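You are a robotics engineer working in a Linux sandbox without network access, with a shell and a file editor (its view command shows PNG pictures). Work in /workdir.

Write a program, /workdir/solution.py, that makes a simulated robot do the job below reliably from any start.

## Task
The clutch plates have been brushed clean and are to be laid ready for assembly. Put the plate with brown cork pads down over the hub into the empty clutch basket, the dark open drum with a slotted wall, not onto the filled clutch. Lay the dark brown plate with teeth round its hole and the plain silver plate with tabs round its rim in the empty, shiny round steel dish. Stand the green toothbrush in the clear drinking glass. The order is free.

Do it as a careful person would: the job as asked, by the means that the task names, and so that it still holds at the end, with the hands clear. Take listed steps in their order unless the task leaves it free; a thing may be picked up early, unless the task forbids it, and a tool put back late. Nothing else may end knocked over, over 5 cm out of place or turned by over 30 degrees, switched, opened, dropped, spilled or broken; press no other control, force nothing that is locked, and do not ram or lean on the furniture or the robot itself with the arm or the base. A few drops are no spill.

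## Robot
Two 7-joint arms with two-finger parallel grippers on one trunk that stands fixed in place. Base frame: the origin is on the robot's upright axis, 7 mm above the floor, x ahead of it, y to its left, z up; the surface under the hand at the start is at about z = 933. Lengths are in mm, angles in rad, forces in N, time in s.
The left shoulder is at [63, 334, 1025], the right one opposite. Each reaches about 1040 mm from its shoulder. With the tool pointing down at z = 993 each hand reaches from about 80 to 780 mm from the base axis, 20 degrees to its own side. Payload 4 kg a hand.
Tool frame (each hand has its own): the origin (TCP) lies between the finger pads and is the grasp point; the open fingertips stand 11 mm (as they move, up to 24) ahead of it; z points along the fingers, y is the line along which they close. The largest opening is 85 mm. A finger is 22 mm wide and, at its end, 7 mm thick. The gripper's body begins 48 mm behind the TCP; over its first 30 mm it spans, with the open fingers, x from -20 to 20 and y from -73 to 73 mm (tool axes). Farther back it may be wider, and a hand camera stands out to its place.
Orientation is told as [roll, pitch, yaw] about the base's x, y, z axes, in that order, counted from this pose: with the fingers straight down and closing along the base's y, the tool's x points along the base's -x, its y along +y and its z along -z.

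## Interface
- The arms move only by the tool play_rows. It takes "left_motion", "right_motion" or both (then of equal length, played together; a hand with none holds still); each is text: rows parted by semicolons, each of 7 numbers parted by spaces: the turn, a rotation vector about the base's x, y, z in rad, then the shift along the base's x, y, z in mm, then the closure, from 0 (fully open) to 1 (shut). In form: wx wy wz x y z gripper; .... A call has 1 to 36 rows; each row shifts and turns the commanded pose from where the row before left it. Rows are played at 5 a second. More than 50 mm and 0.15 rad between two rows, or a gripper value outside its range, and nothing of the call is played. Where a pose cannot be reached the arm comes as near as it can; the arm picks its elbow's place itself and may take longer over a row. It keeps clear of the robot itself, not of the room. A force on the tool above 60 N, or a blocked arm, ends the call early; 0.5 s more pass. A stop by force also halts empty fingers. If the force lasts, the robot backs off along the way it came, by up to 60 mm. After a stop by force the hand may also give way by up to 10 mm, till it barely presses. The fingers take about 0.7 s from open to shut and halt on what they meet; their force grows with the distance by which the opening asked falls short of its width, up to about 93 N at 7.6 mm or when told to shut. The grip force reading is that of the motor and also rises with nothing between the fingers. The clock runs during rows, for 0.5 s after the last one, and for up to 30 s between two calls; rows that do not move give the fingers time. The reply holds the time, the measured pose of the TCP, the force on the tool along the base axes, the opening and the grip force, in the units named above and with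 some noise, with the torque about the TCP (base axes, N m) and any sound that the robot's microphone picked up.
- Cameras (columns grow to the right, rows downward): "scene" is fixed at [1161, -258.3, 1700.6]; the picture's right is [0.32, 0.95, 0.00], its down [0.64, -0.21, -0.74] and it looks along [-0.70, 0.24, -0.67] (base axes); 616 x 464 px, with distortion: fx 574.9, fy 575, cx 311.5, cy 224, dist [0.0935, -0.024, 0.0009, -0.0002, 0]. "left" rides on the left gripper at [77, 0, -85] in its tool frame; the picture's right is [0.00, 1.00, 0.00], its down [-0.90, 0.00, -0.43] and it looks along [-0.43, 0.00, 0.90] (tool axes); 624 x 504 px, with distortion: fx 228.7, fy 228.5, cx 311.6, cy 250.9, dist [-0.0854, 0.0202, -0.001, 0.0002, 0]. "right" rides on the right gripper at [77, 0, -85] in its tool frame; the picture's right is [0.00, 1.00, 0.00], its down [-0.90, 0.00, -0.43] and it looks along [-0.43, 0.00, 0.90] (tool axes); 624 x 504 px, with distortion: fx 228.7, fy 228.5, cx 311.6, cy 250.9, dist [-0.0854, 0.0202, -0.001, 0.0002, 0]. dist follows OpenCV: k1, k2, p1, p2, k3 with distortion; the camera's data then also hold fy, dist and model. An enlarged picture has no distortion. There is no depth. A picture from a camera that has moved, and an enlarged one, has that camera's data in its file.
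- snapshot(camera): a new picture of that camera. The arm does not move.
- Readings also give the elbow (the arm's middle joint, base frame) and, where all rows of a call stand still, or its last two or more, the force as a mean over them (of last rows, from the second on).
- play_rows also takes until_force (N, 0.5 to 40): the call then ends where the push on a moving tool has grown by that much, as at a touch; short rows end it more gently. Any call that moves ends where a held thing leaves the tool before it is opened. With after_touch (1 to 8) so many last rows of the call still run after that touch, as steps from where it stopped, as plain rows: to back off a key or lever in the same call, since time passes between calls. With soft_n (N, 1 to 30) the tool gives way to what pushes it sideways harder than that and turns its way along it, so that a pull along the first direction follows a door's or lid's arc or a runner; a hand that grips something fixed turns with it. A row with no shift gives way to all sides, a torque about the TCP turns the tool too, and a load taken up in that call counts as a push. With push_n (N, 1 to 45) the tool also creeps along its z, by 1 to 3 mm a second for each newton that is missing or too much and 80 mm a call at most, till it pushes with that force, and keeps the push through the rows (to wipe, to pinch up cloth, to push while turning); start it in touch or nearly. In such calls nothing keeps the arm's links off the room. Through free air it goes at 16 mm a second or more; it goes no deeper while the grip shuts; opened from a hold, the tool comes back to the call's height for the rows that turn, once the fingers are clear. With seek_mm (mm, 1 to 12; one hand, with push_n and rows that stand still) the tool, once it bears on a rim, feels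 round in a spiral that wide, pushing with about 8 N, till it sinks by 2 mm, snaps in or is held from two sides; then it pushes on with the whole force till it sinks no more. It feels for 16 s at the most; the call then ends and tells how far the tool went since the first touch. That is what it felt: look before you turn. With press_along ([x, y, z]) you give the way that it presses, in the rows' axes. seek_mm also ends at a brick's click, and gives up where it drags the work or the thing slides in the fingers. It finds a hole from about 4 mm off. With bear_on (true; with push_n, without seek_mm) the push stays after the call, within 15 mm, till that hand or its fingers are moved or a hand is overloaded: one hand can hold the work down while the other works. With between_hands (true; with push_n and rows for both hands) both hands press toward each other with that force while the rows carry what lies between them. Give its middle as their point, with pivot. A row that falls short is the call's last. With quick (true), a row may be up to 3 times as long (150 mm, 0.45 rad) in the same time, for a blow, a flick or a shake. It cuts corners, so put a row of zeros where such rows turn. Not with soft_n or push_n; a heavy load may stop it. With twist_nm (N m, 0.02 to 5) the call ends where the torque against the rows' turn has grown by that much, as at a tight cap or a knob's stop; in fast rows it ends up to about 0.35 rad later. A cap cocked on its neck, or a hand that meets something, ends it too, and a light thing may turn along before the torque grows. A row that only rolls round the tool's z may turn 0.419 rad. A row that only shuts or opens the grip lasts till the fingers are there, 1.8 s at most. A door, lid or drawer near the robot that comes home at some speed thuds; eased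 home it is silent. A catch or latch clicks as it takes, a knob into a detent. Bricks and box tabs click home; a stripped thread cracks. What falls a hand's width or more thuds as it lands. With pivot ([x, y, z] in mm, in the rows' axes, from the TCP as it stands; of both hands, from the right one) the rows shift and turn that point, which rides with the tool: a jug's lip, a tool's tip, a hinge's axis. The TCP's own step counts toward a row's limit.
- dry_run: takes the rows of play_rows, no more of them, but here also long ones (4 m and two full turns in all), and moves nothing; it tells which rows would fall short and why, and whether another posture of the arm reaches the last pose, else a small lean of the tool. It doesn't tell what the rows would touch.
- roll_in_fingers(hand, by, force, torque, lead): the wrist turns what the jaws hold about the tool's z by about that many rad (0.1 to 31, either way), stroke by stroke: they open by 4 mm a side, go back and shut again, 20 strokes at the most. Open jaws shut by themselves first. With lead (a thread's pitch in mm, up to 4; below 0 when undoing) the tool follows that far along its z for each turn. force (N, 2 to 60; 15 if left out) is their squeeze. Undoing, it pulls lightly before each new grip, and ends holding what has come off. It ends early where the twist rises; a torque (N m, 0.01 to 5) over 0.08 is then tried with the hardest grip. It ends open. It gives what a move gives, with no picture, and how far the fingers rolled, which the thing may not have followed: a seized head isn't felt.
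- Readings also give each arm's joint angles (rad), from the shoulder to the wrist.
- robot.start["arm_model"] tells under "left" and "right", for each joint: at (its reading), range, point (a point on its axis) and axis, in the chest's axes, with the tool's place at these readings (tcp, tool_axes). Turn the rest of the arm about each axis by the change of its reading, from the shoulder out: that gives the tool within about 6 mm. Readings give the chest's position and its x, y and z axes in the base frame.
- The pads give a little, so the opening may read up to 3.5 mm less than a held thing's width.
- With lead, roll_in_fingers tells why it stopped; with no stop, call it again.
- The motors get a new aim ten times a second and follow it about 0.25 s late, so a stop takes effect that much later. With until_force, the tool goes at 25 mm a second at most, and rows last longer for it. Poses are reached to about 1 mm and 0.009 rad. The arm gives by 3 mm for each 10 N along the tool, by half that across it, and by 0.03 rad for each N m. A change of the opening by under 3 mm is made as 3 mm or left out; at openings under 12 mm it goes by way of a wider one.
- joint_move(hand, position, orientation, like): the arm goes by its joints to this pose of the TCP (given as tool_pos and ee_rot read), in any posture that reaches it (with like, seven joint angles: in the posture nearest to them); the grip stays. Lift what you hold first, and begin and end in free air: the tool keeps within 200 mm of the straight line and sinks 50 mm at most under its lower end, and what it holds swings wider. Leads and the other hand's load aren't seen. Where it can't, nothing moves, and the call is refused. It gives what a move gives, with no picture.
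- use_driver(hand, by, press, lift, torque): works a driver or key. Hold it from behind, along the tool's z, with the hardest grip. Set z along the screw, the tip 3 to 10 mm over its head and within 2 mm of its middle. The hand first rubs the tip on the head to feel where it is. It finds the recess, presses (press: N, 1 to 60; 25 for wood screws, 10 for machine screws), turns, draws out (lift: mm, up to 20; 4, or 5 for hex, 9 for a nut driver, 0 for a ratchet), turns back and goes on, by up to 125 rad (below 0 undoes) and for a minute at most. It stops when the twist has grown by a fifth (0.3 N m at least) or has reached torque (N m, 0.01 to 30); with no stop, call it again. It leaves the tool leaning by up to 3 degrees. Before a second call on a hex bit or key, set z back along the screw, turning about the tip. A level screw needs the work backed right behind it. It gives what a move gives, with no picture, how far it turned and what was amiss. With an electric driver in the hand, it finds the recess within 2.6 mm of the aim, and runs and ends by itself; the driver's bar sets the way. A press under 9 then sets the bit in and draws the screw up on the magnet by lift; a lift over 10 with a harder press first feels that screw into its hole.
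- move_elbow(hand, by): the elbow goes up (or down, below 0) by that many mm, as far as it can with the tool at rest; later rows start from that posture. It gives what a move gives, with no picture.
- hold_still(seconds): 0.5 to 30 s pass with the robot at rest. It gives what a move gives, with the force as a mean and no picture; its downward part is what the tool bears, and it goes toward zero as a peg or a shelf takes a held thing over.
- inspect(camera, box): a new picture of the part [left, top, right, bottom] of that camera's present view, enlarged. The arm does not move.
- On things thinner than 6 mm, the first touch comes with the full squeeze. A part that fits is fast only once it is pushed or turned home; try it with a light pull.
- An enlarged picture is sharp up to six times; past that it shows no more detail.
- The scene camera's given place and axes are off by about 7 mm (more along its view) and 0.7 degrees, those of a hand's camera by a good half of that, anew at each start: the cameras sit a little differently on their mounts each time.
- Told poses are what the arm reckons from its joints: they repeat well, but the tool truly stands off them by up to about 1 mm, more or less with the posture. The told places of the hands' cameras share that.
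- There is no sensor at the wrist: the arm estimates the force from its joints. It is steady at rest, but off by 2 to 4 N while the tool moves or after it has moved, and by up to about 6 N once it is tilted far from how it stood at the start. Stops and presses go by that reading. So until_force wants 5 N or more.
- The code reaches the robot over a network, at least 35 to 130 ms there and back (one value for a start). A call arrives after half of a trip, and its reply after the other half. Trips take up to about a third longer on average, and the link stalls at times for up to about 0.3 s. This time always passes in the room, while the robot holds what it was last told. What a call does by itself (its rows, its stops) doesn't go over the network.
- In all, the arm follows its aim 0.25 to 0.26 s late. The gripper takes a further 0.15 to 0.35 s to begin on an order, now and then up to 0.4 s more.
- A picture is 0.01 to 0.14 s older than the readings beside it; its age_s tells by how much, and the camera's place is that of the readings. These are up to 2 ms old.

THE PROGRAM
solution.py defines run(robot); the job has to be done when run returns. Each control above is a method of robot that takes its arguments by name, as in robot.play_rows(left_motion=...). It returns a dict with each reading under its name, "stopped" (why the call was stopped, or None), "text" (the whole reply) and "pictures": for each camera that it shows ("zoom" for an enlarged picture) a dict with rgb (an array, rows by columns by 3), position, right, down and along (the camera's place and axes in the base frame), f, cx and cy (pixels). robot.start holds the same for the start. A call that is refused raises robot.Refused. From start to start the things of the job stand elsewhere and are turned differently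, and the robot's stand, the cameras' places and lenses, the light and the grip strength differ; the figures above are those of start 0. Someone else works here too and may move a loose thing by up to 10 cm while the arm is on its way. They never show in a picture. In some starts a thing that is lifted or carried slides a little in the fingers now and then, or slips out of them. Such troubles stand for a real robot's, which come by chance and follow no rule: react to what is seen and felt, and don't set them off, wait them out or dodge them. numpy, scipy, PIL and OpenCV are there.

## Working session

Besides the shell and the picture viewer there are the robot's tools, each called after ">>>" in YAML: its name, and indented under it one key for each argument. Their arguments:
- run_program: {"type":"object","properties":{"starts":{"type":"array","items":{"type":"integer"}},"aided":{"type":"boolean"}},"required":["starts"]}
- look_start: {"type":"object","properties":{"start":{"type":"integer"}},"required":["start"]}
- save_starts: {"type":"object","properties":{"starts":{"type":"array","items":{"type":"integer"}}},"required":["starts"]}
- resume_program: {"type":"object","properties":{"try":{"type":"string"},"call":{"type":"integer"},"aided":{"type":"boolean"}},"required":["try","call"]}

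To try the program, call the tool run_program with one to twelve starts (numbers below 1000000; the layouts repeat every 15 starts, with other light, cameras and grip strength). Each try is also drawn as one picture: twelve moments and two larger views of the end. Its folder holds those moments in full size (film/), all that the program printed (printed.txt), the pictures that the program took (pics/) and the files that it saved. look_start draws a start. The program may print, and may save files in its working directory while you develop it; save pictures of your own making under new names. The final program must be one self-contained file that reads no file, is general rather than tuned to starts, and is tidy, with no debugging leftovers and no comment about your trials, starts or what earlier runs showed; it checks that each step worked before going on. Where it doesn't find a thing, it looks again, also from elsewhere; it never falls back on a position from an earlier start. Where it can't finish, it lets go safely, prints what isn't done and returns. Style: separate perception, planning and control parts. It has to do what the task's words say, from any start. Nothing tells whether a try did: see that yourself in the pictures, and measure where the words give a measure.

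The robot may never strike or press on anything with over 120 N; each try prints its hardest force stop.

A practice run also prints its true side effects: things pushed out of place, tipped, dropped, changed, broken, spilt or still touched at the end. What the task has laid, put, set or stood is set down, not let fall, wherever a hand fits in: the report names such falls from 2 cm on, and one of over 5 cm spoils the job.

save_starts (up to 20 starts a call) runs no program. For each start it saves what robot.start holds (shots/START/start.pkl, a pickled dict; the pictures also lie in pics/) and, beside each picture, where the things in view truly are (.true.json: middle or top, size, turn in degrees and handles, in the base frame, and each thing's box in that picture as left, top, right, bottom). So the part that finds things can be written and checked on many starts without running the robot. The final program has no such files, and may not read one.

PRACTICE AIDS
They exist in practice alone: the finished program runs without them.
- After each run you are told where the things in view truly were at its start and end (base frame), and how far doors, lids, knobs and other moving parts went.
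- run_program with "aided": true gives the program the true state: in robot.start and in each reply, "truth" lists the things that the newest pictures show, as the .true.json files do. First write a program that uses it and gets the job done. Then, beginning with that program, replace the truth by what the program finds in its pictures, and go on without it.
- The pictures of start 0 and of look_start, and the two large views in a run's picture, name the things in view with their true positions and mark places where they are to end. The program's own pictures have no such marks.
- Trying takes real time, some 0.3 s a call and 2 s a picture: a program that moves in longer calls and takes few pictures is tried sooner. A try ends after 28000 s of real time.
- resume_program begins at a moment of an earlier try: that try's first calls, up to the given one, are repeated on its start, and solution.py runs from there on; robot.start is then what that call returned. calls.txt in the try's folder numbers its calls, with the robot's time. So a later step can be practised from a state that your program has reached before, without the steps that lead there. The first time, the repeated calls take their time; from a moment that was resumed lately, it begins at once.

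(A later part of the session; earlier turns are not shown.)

```bash
cd /workdir && cat src/a_geometry.py src/c_planning.py
```

```text
"""Lay three clutch plates ready for assembly and stand a toothbrush in a glass.

The file has four parts: geometry, perception (outline models fitted to the hand cameras'
pictures), planning (grips and poses that are in reach and clear of the things) and control.
Lengths are in mm and angles in rad. A thing's frame lies in the middle of its underside.
"""
import itertools
from contextlib import suppress
from dataclasses import dataclass, replace

import cv2
import numpy as np
from scipy import ndimage
from scipy.optimize import least_squares
from scipy.spatial.transform import Rotation

# ======================================================================================
# Geometry
# ======================================================================================

UP = np.array([0.0, 0.0, 1.0])
DEG = np.pi / 180

CORK, TABBED, TOOTHED = "cork plate", "tabbed plate", "toothed plate"
BASKET, DISH, GLASS, BRUSH = "clutch basket", "steel dish", "glass", "toothbrush"
PLATES = (CORK, TABBED, TOOTHED)
GOALS = {TABBED: DISH, TOOTHED: DISH, CORK: BASKET, BRUSH: GLASS}

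# The things' models; each is scaled to the size at which it is seen.
WALL_TOP, HUB_TOP = 27.6, 52.3
DISH_FLOOR, GLASS_FLOOR = 14.0, 15.0
BRUSH_HALF, BRUSH_AXIS = 94.5, 6.0


def norm(v):
    return np.linalg.norm(v, axis=-1)


def unit(v):
    v = np.asarray(v, float)
    return v / np.maximum(norm(v), 1e-9)[..., None]


def heading(angle):
    """The level unit vector at this angle from x."""
    angle = np.asarray(angle, float)
    return np.stack([np.cos(angle), np.sin(angle), np.zeros_like(angle)], -1)


def bearing(v):
    return np.arctan2(v[..., 1], v[..., 0])


def wrap(angle, period=2 * np.pi):
    return (angle + period / 2) % period - period / 2


def turn(vector):
    return Rotation.from_rotvec(vector).as_matrix()


def turn_vector(matrix):
    return Rotation.from_matrix(matrix).as_rotvec()


def swing(a, b):
    """The shortest turn from direction a to direction b, as a rotation vector."""
    axis = np.cross(a, b)
    return unit(axis) * np.arctan2(norm(axis), np.dot(a, b))


def axes(x, z):
    """The rotation whose third axis is z and whose first comes nearest to x."""
    z = unit(z)
    x = unit(x - z * np.dot(x, z))
    return np.stack([x, np.cross(z, x), z], 1)


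class Pose:
    def __init__(self, p, R=None):
        self.p = np.array(p, float)
        self.R = np.eye(3) if R is None else np.array(R, float)

    def __matmul__(self, other):
        return Pose(self.world(other.p), self.R @ other.R)

    def inverse(self):
        return Pose(-self.p @ self.R, self.R.T)

    def world(self, points):
        return np.asarray(points, float) @ self.R.T + self.p

    def local(self, points):
        return (np.asarray(points, float) - self.p) @ self.R

    def moved(self, shift):
        return Pose(self.p + shift, self.R)

    def raised(self, height):
        return self.moved(UP * height)

    def turned(self, vector, about):
        R = turn(vector)
        return Pose(about + R @ (self.p - about), R @ self.R)

    def angle_to(self, other):
        return norm(turn_vector(other.R @ self.R.T))

    @property
    def yaw(self):
        return bearing(self.R[:, 0])

    @property
    def tilt(self):
        return norm(swing(UP, self.R[:, 2]))


@dataclass
class Thing:
    """Where something is, how large against its model, and whether it may lie askew."""

    kind: str
    pose: Pose
    scale: float = 1.0
    askew: bool = False

    @property
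    def p(self):
        return self.pose.p

    def at(self, pose, **changes):
        return replace(self, pose=pose, **changes)


def fingertip(gap):
    """How far the fingertips stand ahead of the tool's origin at this opening."""
    return np.sqrt(57.5 ** 2 - (gap / 2 - 5.7) ** 2) - 33.4


def hand_balls(gap, webbed=True):
    """The hand as balls (x, y, z, radius) in the tool frame: its fingers, and all the rest.

    webbed fills the hollow in the back of each finger, to be on the safe side.
    """

    def bar(a, b, radius, xs):
        count = 2 + int(norm(np.subtract(a, b)) / max(radius, 5.0))
        return [(x, side * y, z, radius) for y, z in np.linspace(a, b, count)
                for x in xs for side in (-1, 1)]

    y, z = gap / 2, fingertip(gap)
    pivot, heel = (y + 7.5, z - 44.7), (y + 25.5, z - 51.2)
    fingers = (bar((y, z), (y, z - 37), 0, np.linspace(-11, 11, 5))
               + bar((y + 7, z), (y + 7, z - 37), 0, np.linspace(-11, 11, 5))
               + bar((y + 7.5, z - 10), heel if webbed else pivot, 6, (-3, 3)))
    rest = (bar(pivot, (13.2, -78), 6.5, (-15, 0, 15))
            + bar(pivot, heel, 6.5, (0,))
            + bar(heel, (55 + gap / 12, -64 - gap / 3.6), 6.5, (-9, 9))
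            + bar((0, -60), (31, -60), 12, (-12, 0, 12))
            + bar((0, -80), (50, -80), 14, (-14, 0, 14))
            + bar((0, -74), (11, -74), 8, (-47, -35))
            + bar((0, -90), (5, -100), 14, (-40,))
            + bar((0, -98), (0, -125), 19, (83,))
            + bar((0, -150), (22, -150), 26, (52,))
            + bar((0, -130), (0, -310), 47, (0,)))
    return np.array(fingers), np.array(rest)


# ======================================================================================
# Planning
# ======================================================================================

CAMERA_IN_TOOL = np.array([77.0, 0.0, -85.0])
RING = {CORK: (29.1, 50.0), TABBED: (29.1, 50.0), TOOTHED: (24.5, 50.0)}
PINCH_PITCHES = {CORK: (45, 35, 25), TABBED: (45, 55), TOOTHED: (45, 55)}
DEEP_PITCHES = (30, 40, 20, 50)
AZIMUTH_STEP = {CORK: 60, TABBED: 60, TOOTHED: 15}
GRIP_DEPTH = 9.0
BRUSH_OPENING = 27.0


def prism_distance(across, above):
    outside = np.hypot(np.maximum(across, 0), np.maximum(above, 0))
    return outside + np.minimum(np.maximum(across, above), 0)


def post(radius, top):
    return lambda q: prism_distance(norm(q[:, :2]) - radius, q[:, 2] - top)


def box(half_x, half_y, top):
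    return lambda q: prism_distance(np.max(abs(q[:, :2]) - (half_x, half_y), 1), q[:, 2] - top)


def rod(half, height, radius):
    return lambda q: norm(q - np.clip(q, (-half, 0, height), (half, 0, height))) - radius


def wall(foot, rim, top):
    def distance(q):
        radius = np.interp(q[:, 2], (0, top), (foot, rim))
        return prism_distance(abs(norm(q[:, :2]) - radius) - 2, q[:, 2] - top)
    return distance


SOLIDS = {
    CORK: [post(56, 4)], TABBED: [post(56, 2)], TOOTHED: [post(50, 2)],
    BASKET: [post(55, WALL_TOP), post(26.5, 29.2), post(19, HUB_TOP)],
    DISH: [wall(62, 74, 42), post(64, DISH_FLOOR)], GLASS: [wall(31, 38.5, 92)],
    BRUSH: [rod(BRUSH_HALF, 7, 8)],
}


def load_balls(load):
    """A held thing as balls in the tool frame."""
    if load.kind == BRUSH:
        centres = np.linspace((6 - BRUSH_HALF, 0, BRUSH_AXIS), (BRUSH_HALF, 0, BRUSH_AXIS), 32)
        radius = 6.0
    else:
        rings = [arc(radius, 0, spacing=5) for radius in np.arange(47.5, RING[load.kind][0], -5)]
        if load.kind != TOOTHED:
            rings.append(repeated(6, arc(53, 0, -10, 10, spacing=5)))
        centres, radius = np.vstack(rings)[:, :3] + UP * 2.5, 2.5
    return np.c_[load.pose.world(centres * load.scale), np.full(len(centres), radius)]


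class Bench:
    """What is known of the table top and the things on it.

    A thing that is absent has been lifted, or was not seen where it is listed.
    """

    def __init__(self, level):
        self.level = level
        self.things, self.absent = {}, set()
        self.blocks = []

    def put(self, thing):
        self.things[thing.kind] = thing
        self.absent.discard(thing.kind)

    def add_block(self, pose, size):
        self.blocks = [block for block in self.blocks if norm(block[0].p - pose.p) > 130]
        self.blocks.append((pose, size))

    def set_level(self, level):
        self.level = level
        for kind, thing in self.things.items():
            if kind not in PLATES and not self.at_goal(kind):
                self.things[kind] = thing.at(thing.pose.raised(level - thing.p[2]))

    def at_goal(self, kind, within=45.0):
        """Whether a thing was last known to be over or in its goal."""
        thing, goal = self.things.get(kind), self.things.get(GOALS.get(kind))
        return bool(thing and goal) and norm((thing.p - goal.p)[:2]) < within

    def is_laid(self, plate):
        """Whether a plate lies right down in its goal."""
        within, height = (6, 9) if plate.kind == CORK else (22, DISH_FLOOR + 14)
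        return self.at_goal(plate.kind, within) and plate.p[2] < self.level + height

    def edge_ahead(self, plate, direction):
        """The way from a plate's middle to that edge of its block which lies in this direction."""
        for pose, size in self.blocks:
            place, along = pose.local(plate.p), direction @ pose.R
            axis = np.argmax(abs(along))
            if box(*size)(place[None])[0] < 5 and abs(along[axis]) > 0.97:
                sign = np.sign(along[axis])
                return pose.R[:, axis] * sign * max(size[axis] - sign * place[axis], 1.0)
        return None

    def clearance(self, tool, balls, skip=(), above=-np.inf):
        """The least distance from balls that ride on the tool to the table and the things.

        The table and the blocks are left out if their tops are not above the given height.
        """
        centres, radii = tool.world(balls[:, :3]), balls[:, 3]
        least = np.min(centres[:, 2] - radii) - self.level if self.level > above else np.inf
        for pose, size in self.blocks:
            if pose.p[2] + size[2] > above:
                least = min(least, np.min(box(*size)(pose.local(centres)) - radii))
        for thing in self.things.values():
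            if thing.kind not in skip and thing.kind not in self.absent:
                q = thing.pose.local(centres) / thing.scale
                for solid in SOLIDS[thing.kind]:
                    least = min(least, np.min(solid(q) * thing.scale - radii))
        return least


class Reach:
    """One arm's reach, with the elbow taken to be up."""

    NEAR, FAR = 300.0, 722.0

    def __init__(self, start, side):
        model = start["arm_model"][side]
        joints = np.array(model["point"])
        self.shoulder = np.append(joints[0, :2], joints[1, 2]) + start["chest position"]
        self.upper = norm(joints[3] - joints[1])
        self.fore = norm(joints[5] - joints[3])
        self.hand = norm(model["tcp"] - joints[5])

    def wrist(self, tool):
        return tool.p - self.hand * tool.R[:, 2] - self.shoulder

    def posture(self, tool):
        """The wrist's distance from the shoulder, its bend and its twist."""
        wrist = self.wrist(tool)
        span, line = norm(wrist), unit(wrist)
        cosine = (span ** 2 + self.fore ** 2 - self.upper ** 2) / (2 * span * self.fore)
        drop = np.arccos(np.clip(cosine, -1, 1))
        forearm = axes(UP, line) @ turn([0, -drop, 0])
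        bend = swing(forearm[:, 2], tool.R[:, 2])
        return span, norm(bend), turn_vector((turn(bend) @ forearm).T @ tool.R)[2]

    def strain(self, *tools):
        """How awkward these poses are: near 0 when easy, infinite when out of reach."""
        worst = 0.0
        for tool in tools:
            span, bend, twist = self.posture(tool)
            wrist = self.wrist(tool)
            if not (self.NEAR < span < self.FAR and bend < 1.95 and abs(twist) < 2.95
                    and wrist[0] > 60 and norm(wrist[:2]) > 140):
                return np.inf
            worst = max(worst, ((span - 520) / 200) ** 4 + (twist / 2.6) ** 4
                        + ((bend - 1.0) / 1.0) ** 4 + (bearing(wrist) / 1.4) ** 4)
        return worst

    def within(self, tool):
        """The pose, shifted level as far as is needed to bring the wrist into reach."""
        wrist = self.wrist(tool)
        span = np.clip(norm(wrist), self.NEAR - 10, self.FAR + 4)
        level = np.sqrt(max(span ** 2 - wrist[2] ** 2, 1.0))
        return tool.moved((level - norm(wrist[:2])) * heading(bearing(wrist)))

    def line(self, a, b, step, angle):
        """Poses from a to b in small steps, twisting the way that the wrist can."""
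        lean = swing(a.R[:, 2], b.R[:, 2])
        spin = turn_vector((turn(lean) @ a.R).T @ b.R)[2]
        twist = self.posture(b)[2] - self.posture(a)[2]
        spin = twist + wrap(spin - twist)
        count = int(np.ceil(max(1, norm(b.p - a.p) / step, np.hypot(norm(lean), spin) / angle)))
        return [self.within(Pose(a.p + (b.p - a.p) * t, turn(lean * t) @ a.R @ turn(UP * spin * t)))
                for t in np.arange(1, count) / count] + [b]


def plan_detour(bench, reach, a, b, load):
    """A way point that keeps a load from passing over other things, as far as it can."""
    shadow = np.array([[0, 0, 0, 70.0]])

    def cost(via):
        corners = [np.append((tool @ load.pose).p[:2], bench.level) for tool in (a, via, b)]
        total = 30 * reach.strain(via)
        for start, end in itertools.pairwise(corners):
            over = [bench.clearance(Pose(place), shadow, [GOALS[load.kind]], bench.level) < 0
                    for place in np.linspace(start, end, 12)]
            total += norm(end - start) * (1 + 5 * np.mean(over))
        return total

    line = reach.line(a, b, 20, 0.12)
    aside = heading(bearing(b.p - a.p) + np.pi / 2)
    return min((line[int(share * len(line))].moved(aside * offset) for share in (0.5, 0.3, 0.7)
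                for offset in sorted(range(-160, 161, 20), key=abs)), key=cost)


def plan_route(bench, reach, a, b, balls, load):
    """Way points from a to b: straight where that is clear, else up, across and down."""
    corners = [a, b]
    if load and norm((b.p - a.p)[:2]) > 120:
        corners.insert(1, plan_detour(bench, reach, a, b, load))
    margin = min(18.0, bench.clearance(a, balls) - 1, bench.clearance(b, balls) - 1)
    for level in min(a.p[2], b.p[2]) + np.arange(0, 260, 10):
        high = [corner.raised(max(0.0, level - corner.p[2])) for corner in corners]
        path = high[:1] + [tool for ends in itertools.pairwise(high)
                           for tool in reach.line(*ends, 20, 0.12)]
        if all(bench.clearance(tool, balls) > max(margin, 6.0) for tool in path):
            break
        margin = min(18.0, margin + 4)
    return high + [b]


def rest_pose(bench, reach):
    """A pose high up and off to the arm's own side."""
    aside = heading(np.sign(reach.shoulder[1]) * 55 * DEG)
    place = reach.shoulder + 330 * aside
    return Pose([place[0], place[1], bench.level + 310], axes(heading(0), -UP))


def view_pose(point, azimuth, pitch, distance, aim, beside):
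    """A tool pose whose camera sees the point, by aim toward the fingers and by beside off them."""
    ahead = heading(azimuth)
    R = axes(ahead, ahead * np.sin(pitch) - UP * np.cos(pitch))
    ray = R @ unit([-np.sin(aim), np.tan(beside), np.cos(aim)])
    return Pose(point - distance * ray - R @ CAMERA_IN_TOOL, R)


def plan_view(bench, reach, point, balls, aside=0, pitch=15, distance=200, aim=14, beside=0):
    """The possible view of a point that comes nearest to the one asked for (in degrees)."""
    outward = bearing(point - reach.shoulder)
    changes = itertools.product((0, -25, 25, -50, 50, -80, 80), (0, -12, 12, -24, 24, 36),
                                (0, 30, 60, 100))
    for d_aside, d_pitch, d_distance in sorted(changes, key=lambda c: np.abs(c) @ (1, 2, 0.6)):
        tool = view_pose(point, outward + (aside + d_aside) * DEG, (pitch + d_pitch) * DEG,
                         distance + d_distance, aim * DEG, beside * DEG)
        if reach.strain(tool) < np.inf and bench.clearance(tool, balls) > 25:
            return tool
    return None


@dataclass
class Grip:
    """How a thing is taken.

    hold is the tool's pose in the thing's frame, with the fingertips level with its underside;
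    they are meant to sink by depth below that. edge is the way to the edge of the thing's block,
    if it has to be drawn out over it first.
    """

    hold: Pose
    opening: float
    squeeze: float
    cost: float
    depth: float = 0.0
    edge: np.ndarray = None

    def on(self, thing, height=0.0):
        return thing.pose @ self.hold.raised(height)


def pinch_pose(corner, ahead, pitch, width):
    """The tool pitched toward ahead, camera on that side, its pads' lowest edge at corner."""
    R = axes(ahead, ahead * np.sin(pitch) - UP * np.cos(pitch))
    return Pose(corner - R @ [-11 * np.sign(pitch), 0, fingertip(width)], R)


def ring_grips(plate, pitches, depth, cost):
    """Grips across the ring between two tabs, with one finger in the hole and one outside."""
    for rank, pitch in enumerate(np.multiply(pitches, DEG)):
        behind = depth * np.tan(pitch)
        chord = min(behind + depth / np.tan(pitch), 22 / np.cos(pitch))
        inner, outer = np.multiply(RING[plate.kind], plate.scale)
        width = outer - np.sqrt(inner ** 2 - chord ** 2 / 4)
        for azimuth, side in itertools.product(range(30, 390, AZIMUTH_STEP[plate.kind]), (-90, 90)):
            ahead = heading((azimuth + side) * DEG)
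            corner = heading(azimuth * DEG) * (outer - width / 2) + ahead * (behind - chord / 2)
            yield Grip(pinch_pose(corner, ahead, pitch, width), width + (6 if depth else 9),
                       width - 6.5, cost + 0.5 * rank, depth), plate.pose.R @ heading(azimuth * DEG)


def plate_grips(bench, plate):
    """Deep grips where the fingertips can get below the plate, and pinches where they can't.

    Flat fingertips ride up over so thin an edge; the corners of a pitched tool bite on it.
    """
    for grip, outward in ring_grips(plate, DEEP_PITCHES, GRIP_DEPTH, 0.0):
        if plate.pose.tilt < 5 * DEG:
            grip.edge = bench.edge_ahead(plate, outward)
            if grip.edge is not None:
                grip.cost += norm(grip.edge) / 15
                yield grip
        elif bench.clearance(grip.on(plate, -GRIP_DEPTH), hand_balls(grip.opening)[0],
                             [plate.kind]) > 0:
            yield grip
    for grip, _ in ring_grips(plate, PINCH_PITCHES[plate.kind], 0.0, 10.0):
        yield grip


def brush_grips():
    """Pinches across the thick of the handle or else the neck, with the camera toward the head."""
    places = ((4, 13), (-6, 13), (18, 10), (30, 7.5), (42, 6.5))
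    for (along, width), play, pitch, roll, skew in itertools.product(
            places, (14, 8), (-25, -12, 0, 12), (0, -9, 9), (0, -10, 10)):
        middle = np.array([along, 0.0, 0.0])
        hold = pinch_pose(middle, heading(skew * DEG), pitch * DEG, width)
        hold = hold.turned([roll * DEG, 0, 0], middle + UP * BRUSH_AXIS).raised(abs(roll) * 0.3)
        cost = (abs(along - 4) / 16 + (14 - play) / 5 + abs(pitch + 25) / 40
                + abs(roll) / 3 + abs(skew) / 6)
        yield Grip(hold, width + play + abs(skew) / 3, width - 6.5, cost)


def lowest_clear(bench, tool, balls, skip):
    """The tool pose lowered until the balls come within 4 mm of something."""
    for step in (16, 4, 1):
        while bench.clearance(tool.raised(-step), balls, skip) > 4:
            tool = tool.raised(-step)
    return tool


def basket_releases(bench, load):
    """Tool poses that hold the plate over the hub with its tabs above the slots."""
    basket = bench.things[BASKET]
    held = load.pose.inverse()
    for k in range(6):
        plate = basket.pose @ Pose(UP * (HUB_TOP * basket.scale - 6), turn(UP * k * np.pi / 3))
        yield plate @ held


def dish_releases(bench, load):
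    """Tool poses that hold the plate as low in the dish as the hand fits, far edge down."""
    dish = bench.things[DISH]
    others = [kind for kind in bench.things if kind != DISH]
    held = load.pose.inverse()
    ahead = heading(bearing(held.R[:, 2]))
    inward = -heading(bearing(held.world([-11, 0, fingertip(22)])))
    balls = np.vstack([*hand_balls(34), load_balls(load)])
    tries = []
    for lean, unpitch, shift in itertools.product((0, 4, 8), (0, 4, 8), (0, 3, 6)):
        tilt = (np.cross(UP, inward) * lean + np.cross(UP, ahead) * unpitch) * DEG
        plate = Pose(dish.p + unit(2 * inward + ahead) * shift + UP * 70, turn(tilt))
        tries.append((lowest_clear(bench, plate @ held, balls, others), lean + unpitch + shift))
    best, _ = min(tries, key=lambda entry: (entry[0] @ load.pose).p[2] + entry[1] / 2)
    return [best.turned(UP * angle, dish.p) for angle in np.arange(0, 360, 10) * DEG]


def glass_releases(bench, load):
    """Tool poses that stand the handle on the glass's floor, leaning toward the far rim."""
    glass = bench.things[GLASS]
    held = load.pose.inverse()
    end = np.array([6 - BRUSH_HALF, 0, BRUSH_AXIS]) * load.scale
    others = [kind for kind in bench.things if kind != GLASS]
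    hand = np.vstack(hand_balls(BRUSH_OPENING - 4))
    for lean in np.arange(30, 8, -2) * DEG:
        R = turn([0, lean - np.pi / 2, 0])
        foot = glass.p + np.array([-18, 0, GLASS_FLOOR + 6]) * glass.scale
        tool = Pose(foot - R @ end, R) @ held
        if bench.clearance(tool, hand, others) > 4:
            break
    return [tool.turned(UP * angle, glass.p) for angle in np.arange(0, 360, 10) * DEG]


def way_in(bench, load, release):
    """Poses by which the load comes down to its release; the goal can be seen from the first."""
    ahead = heading(bearing(release.R[:, 0]))
    if load.kind == BRUSH:
        ahead = heading(bearing((release @ load.pose).R[:, 0]))
        above = release.moved(UP * 98 * bench.things[GLASS].scale + ahead * 14)
        aside = np.cross(UP, ahead)
        return [above.moved(-55 * ahead - np.copysign(75, aside @ above.p) * aside), above]
    if load.kind == CORK:
        return [release.raised(18)]
    return [release.moved(UP * 46 - ahead * 20), release.raised(36)]


RELEASES = {BASKET: basket_releases, DISH: dish_releases, GLASS: glass_releases}


def crowding(clearance, least):
    return np.inf if clearance < least else 2.0 * np.exp((least - clearance) / 6)


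def plan_release(bench, reach, load, near=None):
    """The easiest tool pose at which to let the load go, and its cost."""
    goal = GOALS[load.kind]
    skip = [goal] + [kind for kind in GOALS if GOALS[kind] == goal]
    hand = np.vstack(hand_balls(34))
    best, least = None, np.inf
    for tool in RELEASES[goal](bench, load):
        cost = reach.strain(tool, *way_in(bench, load, tool))
        if near is not None:
            cost += 20 * tool.angle_to(near)
        if cost < least:
            cost += crowding(bench.clearance(tool, hand, skip), 6.0)
        if cost < least:
            best, least = tool, cost
    return best, least


def plan_grip(bench, reach, thing, avoid=()):
    """The easiest grip from which the thing can also be put in its place, and its cost."""
    options = []
    for grip in brush_grips() if thing.kind == BRUSH else plate_grips(bench, thing):
        tools = [grip.on(thing), grip.on(thing, -grip.depth)]
        if grip.edge is not None:
            tools[1] = tools[1].moved(grip.edge - 8 * unit(grip.edge))
        cost = grip.cost + reach.strain(*tools, grip.on(thing, 60), tools[1].raised(60))
        if cost < np.inf:
            fingers, rest = hand_balls(grip.opening)
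            room = min(min(bench.clearance(tool, fingers, [thing.kind], thing.p[2] + 10),
                           bench.clearance(tool, rest, [thing.kind])) for tool in tools)
            cost += crowding(room, 3.0)
            cost += sum(1.5 for tool in avoid if tool.angle_to(tools[0]) < 0.15)
            options.append((cost, grip))
    best, least, known = None, np.inf, {}
    for cost, grip in sorted(options, key=lambda option: option[0]):
        if cost >= least:
            break
        load = thing.at(grip.hold.inverse())
        key = tuple(np.round(np.r_[load.p, 20 * load.pose.R[:, 0 if thing.kind == BRUSH else 2]]))
        if key not in known:
            known[key] = plan_release(bench, reach, load)[1]
        if cost + known[key] < least:
            best, least = grip, cost + known[key]
    return best, least
```

```bash
cd /workdir && cat src/d_arm.py; cat dev/spy.py dev/build.sh dev/ed.py dev/show.py dev/data.py
```

```text
# ======================================================================================
# Control
# ======================================================================================

TOOL_DOWN = np.diag([-1.0, 1.0, -1.0])
WIDE_OPEN = 85.0
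TOUCH_FORCE = 6.0
BACK_OFF = 0.0


class Setback(Exception):
    """A step did not work. The task may be taken up again."""


class Impasse(Setback):
    """A setback that is likely to come again as long as nothing changes."""


class OutOfReach(Setback):
    """The arm fell short of a pose."""


class Arm:
    """Moves one arm, and keeps its measured pose, its commanded pose and what it holds."""

    def __init__(self, robot, side):
        self.robot, self.side = robot, side
        self.reach = Reach(robot.start, side)
        self.read(robot.start)
        self.aim, self.opening = self.pose, min(self.gap, WIDE_OPEN)
        self.load = None

    def read(self, reply):
        rotation = Rotation.from_euler("xyz", reply[self.side + "_ee_rot"]).as_matrix()
        self.pose = Pose(reply[self.side + "_tool_pos"], rotation @ TOOL_DOWN)
        self.gap = reply[self.side + "_finger_gap"]

    def holds(self):
        return self.gap > self.opening + 2.5

    def balls(self):
        parts = hand_balls(self.opening)
        return np.vstack(parts + (load_balls(self.load),) if self.load else parts)

    def play(self, poses, **options):
        """Go through closely spaced poses. Tells whether a touch ended the move."""
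        for first in range(0, len(poses), 36):
            rows, last = [], self.aim
            for pose in poses[first:first + 36]:
                row = [*turn_vector(pose.R @ last.R.T), *(pose.p - last.p),
                       1 - self.opening / WIDE_OPEN]
                rows.append(" ".join(f"{value:.5f}" for value in row))
                last = pose
            reply = self.robot.play_rows(**{self.side + "_motion": ";".join(rows)}, **options)
            self.read(reply)
            stop, short = reply["stopped"], any("out of reach" in key for key in reply)
            self.aim = self.pose if stop or short or "push_n" in options else last
            if short:
                raise OutOfReach("the arm fell short of a pose")
            if stop and "as much as was asked" not in stop:
                raise Setback(stop.split(";")[0])
            if stop:
                return True
        return False

    def move(self, *goals, step=None, **options):
        """Go along straight lines, more slowly with a load."""
        step = step or (28.0 if self.load else 44.0)
        poses = [self.aim]
        for goal in goals:
            for finer in (1, 1.5, 2.5, 5):
                line = self.reach.line(poses[-1], goal, step / finer, 0.14 / finer)
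                if norm(np.diff([pose.p for pose in poses[-1:] + line], axis=0)).max() < 49:
                    break
            poses += line
        return self.play(poses[1:], **options)

    def travel(self, bench, goal):
        """Go over the things to a pose; by the joints, if the arm can't in a straight line."""
        try:
            self.move(*plan_route(bench, self.reach, self.aim, goal, self.balls(), self.load))
        except OutOfReach:
            high = [self.reach.within(pose.raised(max(0.0, bench.level + 260 - pose.p[2])))
                    for pose in (self.aim, goal)]
            for pose in high:
                self.swing_to(pose)
            self.move(goal)

    def swing_to(self, goal):
        """Go by the joints, into whichever posture reaches the goal."""
        orientation = Rotation.from_matrix(goal.R @ TOOL_DOWN).as_euler("xyz")
        self.read(self.robot.joint_move(hand=self.side, position=goal.p.tolist(),
                                        orientation=orientation.tolist()))
        self.aim = self.pose

    def settle(self, goal):
        """Go to a pose close by, aiming off by as much as the arm hangs back."""
        for _ in range(3):
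            if norm(goal.p - self.pose.p) < 0.35 and self.pose.angle_to(goal) < 0.005:
                break
            aim = Pose(self.aim.p + goal.p - self.pose.p, goal.R @ self.pose.R.T @ self.aim.R)
            self.move(aim, step=5)

    def feel(self, goal, step=1.5):
        """Creep toward a pose until the tool touches something."""
        return self.move(goal, step=step, until_force=TOUCH_FORCE)

    def set_fingers(self, opening, pose=None):
        self.opening = opening
        self.play([pose or self.aim] * 3)



# ---- development wrapper ----
import pickle, sys, time as _time
_NAMES={'cork-lined clutch plate':CORK,'tabbed clutch plate':TABBED,'toothed clutch plate':TOOTHED,'empty clutch basket':BASKET,'steel parts dish':DISH,'green toothbrush':BRUSH,'tumbler':GLASS}
np.set_printoptions(precision=1,suppress=True)
_LIMIT=520
class Spy:
    def __init__(s,robot):
        s.r=robot;s.start=robot.start;s.Refused=robot.Refused;s.T={};s.note(robot.start);s.n=0;s.last=robot.start
    def note(s,r):
        for o in r.get('truth') or []:
            k=_NAMES.get(o['name'],o['name'])
            if 'offcut' in o['name']: k='square' if max(o['size'])<150 else 'long'
            if 'centre' in o: s.T[k]=o
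    def __getattr__(s,n):
        def f(**kw):
            if s.last['clock']>_LIMIT: raise SystemError('time limit')
            s.n+=1;r=getattr(s.r,n)(**kw);s.note(r)
            if 'clock' in r: s.last=r
            ex=[k for k in r if k not in s.start and 'times' not in k and 'mean' not in k]
            if n=='joint_move' or (r['stopped'] and 'was asked' not in r['stopped']) or any('reach' in k or 'sound' in k or 'hear' in k for k in ex): D('  !',n,str(r['stopped'])[:70],[(k[:50],str(r[k])[:100]) for k in ex if 'allow' not in k and 'stopped' not in k])
            return r
        return f
    def thing(s,k):
        o=s.T[k];return Thing(k,Pose(o['centre'][:2]+[o['foot_top_z'][0] if o['tilt']<2 else o['centre'][2]-1],turn(UP*o['yaw']*DEG)))
_F=open('debug.txt','w');_LOG=[];_S=[]
def D(*a): print('%5.1f #%d'%(_S[0].last['clock'],_S[0].n),*a,file=_F,flush=True)
def err(t):
    s='%s %d,%d,%d t%.0f s%.3f'%(t.kind[:6],*t.p,t.pose.tilt/DEG,t.scale)
    if t.kind in _S[0].T:
        q=_S[0].thing(t.kind);s+=' E %.1f,%.1f,%.1f y%.0f T%d'%(*(t.p-q.p),wrap(t.pose.yaw-q.pose.yaw,OUTLINES[t.kind].period or 1e-6)/DEG,_S[0].T[t.kind]['tilt'])
    return s
def wrapf(owner,name,after):
    f=owner[name] if isinstance(owner,dict) else getattr(owner,name)
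    def g(*a,**k):
        r=f(*a,**k);after(r,*a,**k);return r
    owner.__setitem__(name,g) if isinstance(owner,dict) else setattr(owner,name,g)
def _view(v,eye,point,radius):
    A=eye.arm;fr=sys._getframe(2);lab=[]
    while fr and len(lab)<4:
        if fr.f_code.co_name not in('g','close_up'): lab.append(fr.f_code.co_name)
        fr=fr.f_back
    _LOG.append(dict(n=_S[0].n,label='<'.join(lab),T=dict(_S[0].T),p=A.pose.p,R=A.pose.R,gap=A.gap,point=point,radius=radius,corr=(eye.correction.p,eye.correction.R),load=A.load and (A.load.kind,A.load.p,A.load.pose.R,A.load.scale),calls=[]))
def _call(name):
    def after(m,view,t,*a,**k):
        _LOG[-1]['calls'].append((name,t.kind,t.p,t.pose.R,t.scale,a,k,m and (m.thing.p,m.thing.pose.R)));pickle.dump(_LOG,open('log.pkl','wb'))
        (m or not _LOG[-1]['label'].startswith('scan')) and D(' ',name[:8],'[%s]'%_LOG[-1]['label'].split('<')[0],'sup %.2f vis %.2f %s'%(m.support,m.shown.mean(),err(m.thing)) if m else 'NONE '+err(t))
    return after
wrapf(Eye,'view',_view)
for _n in('recognise','follow','follow_goal'): wrapf(globals(),_n,_call(_n))
wrapf(globals(),'stands_in',lambda r,*a:D('  stands',r))
wrapf(globals(),'is_filled',lambda r,*a:r and D('  filled'))
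wrapf(Bench,'add_block',lambda r,b,p,z:D(' block',p.p,int(p.yaw/DEG),np.array(z),[(o['centre'],o['yaw']) for k,o in _S[0].T.items() if k in('square','long') and norm(o['centre']-p.p)<100]))
wrapf(Bench,'set_level',lambda r,b,l:D('level',err(b.things[BASKET]),[(e.correction.p,turn_vector(e.correction.R)/DEG*10) for e in _S[1].scout.eyes.values() if e.calibrated]))
wrapf(Worker,'__init__',lambda r,w,*a:_S.append(w))
wrapf(Worker,'touch_down',lambda t,w,*a:D(' touch',w.arm.side,'pitch %d'%(180.5-w.arm.pose.tilt/DEG),err(t)))
wrapf(Worker,'draw_over_edge',lambda t,w,p,g:D(' drawn depth %.1f'%(g.on(t).p[2]-w.arm.pose.p[2]),err(t),'margin',[round(-box(*np.array(o['size'][:2])/2,99)(Pose(o['centre'],turn(UP*o['yaw']*DEG)).local(t.p)[None])[0],1) for k,o in _S[0].T.items() if k in('square','long') and norm(o['centre']-t.p)<110]))
wrapf(Worker,'pick',lambda t,w,*a:D('picked gap',w.arm.gap,'force',_S[0].last[w.arm.side+'_finger_force']))
_K=[];wrapf(Bench,'put',lambda r,b,t:_K.append(t))
wrapf(Worker,'let_go',lambda t,w,*a:D('let go',err(_K[-1])))
_run=run;_print=print
def print(*a,**k):
    _print(*a,**k)
    if 'file' not in k: D('PRINT',*a)
def run(robot):
    _S.append(Spy(robot))
    try: _run(_S[0])
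    except SystemError: print('TIME LIMIT')
    D('cpu',_time.process_time())
#!/bin/bash
cd /workdir; cat src/*.py > solution.py; for f in "$@"; do cat dev/$f.py >> solution.py; done; python3 -m py_compile solution.py && wc -l solution.py
def sub(path,a,b,new):
    s=open(path).read();i=s.index(a);j=s.index(b,i) if b else len(s)
    open(path,'w').write(s[:i]+new+s[j:])
def rep(path,a,b):
    s=open(path).read();assert s.count(a)==1,(a,s.count(a));open(path,'w').write(s.replace(a,b))
A,B,C,D,E=['/workdir/src/'+n+'.py' for n in ('a_geometry','b_perception','c_planning','d_arm','e_job')]
exec(open('/workdir/dev/data.py').read())
# usage: show.py cols run:n run:n ...
ims=[]
for a in sys.argv[2:]:
    run,ns=a.split(':');L=entries('runs/'+run)
    for n in ns.split(','):
        e=[e for e in L if e['n']==int(n)][0];v=view_of(e,Pose(*e['corr']))
        ms=[Match(v,Thing(c[1],Pose(*c[7]),c[4]),OUTLINES[c[1]].slack) for c in e['calls'] if c[7]]
        ims.append(draw(v,ms,run+' '+n+' '+e['label'][:20]))
c=int(sys.argv[1]);ims=[cv2.resize(i,(500,403)) for i in ims]
while len(ims)%c: ims.append(ims[0]*0)
cv2.imwrite('dev/a.png',np.vstack([np.hstack(ims[i:i+c]) for i in range(0,len(ims),c)]))
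import pickle,json,glob,time,sys,os
for f in ('a_geometry','b_perception','c_planning'): exec(open('/workdir/src/%s.py'%f).read())
sys.path.insert(0,'/workdir/dev')
from mont import mont
def readpic(f):
    c=json.load(open(f[:-4]+'.json'));c={k:(np.array(v) if isinstance(v,list) else v) for k,v in c.items()};c['rgb']=cv2.imread(f)[:,:,::-1].copy();return c
def true_thing(e,k):
    o=e['T'][k]
    return Thing(k,Pose(o['centre'][:2]+[o['foot_top_z'][0]],turn(UP*o['yaw']*DEG)),o['size'][0]/111.6 if k==CORK else o['size'][1]/109.6 if k==BASKET else 1)
def entries(run):
    L=pickle.load(open(run+'/log.pkl','rb'));fs=sorted(glob.glob(run+'/pics/*zoom.png'))
    fs=[f for f in fs if cv2.imread(f).shape[0]>480]
    for e,f in zip(L,fs): e['file']=f;e['id']=os.path.basename(f)[:3]
    return L
def view_of(e,corr=None):
    b=np.vstack(hand_balls(e["gap"],webbed=False));b[:,:3]=Pose(e['p'],e['R']).world(b[:,:3])
    return View(readpic(e['file']),corr or Pose(np.zeros(3)),b)
def draw(v,ms=(),txt='',gamma=0.7):
    im=((v.rgb[:,:,::-1]/255)**gamma*255).astype(np.uint8).copy();im[v.free<.5,0]=160
    for m in ms:
        u=v.project(m.thing.pose.world(OUTLINES[m.thing.kind].edges[:,:3]*m.thing.scale))
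        for p,ok in zip(u,m.borne_out): cv2.circle(im,tuple(int(x) for x in np.clip(p*8,-9999,9999)),6,(0,255,0) if ok else (0,0,255),-1,cv2.LINE_AA,3)
    cv2.putText(im,txt,(5,20),0,.6,(0,255,255),2);return im
np.set_printoptions(precision=2,suppress=True,linewidth=200)
```

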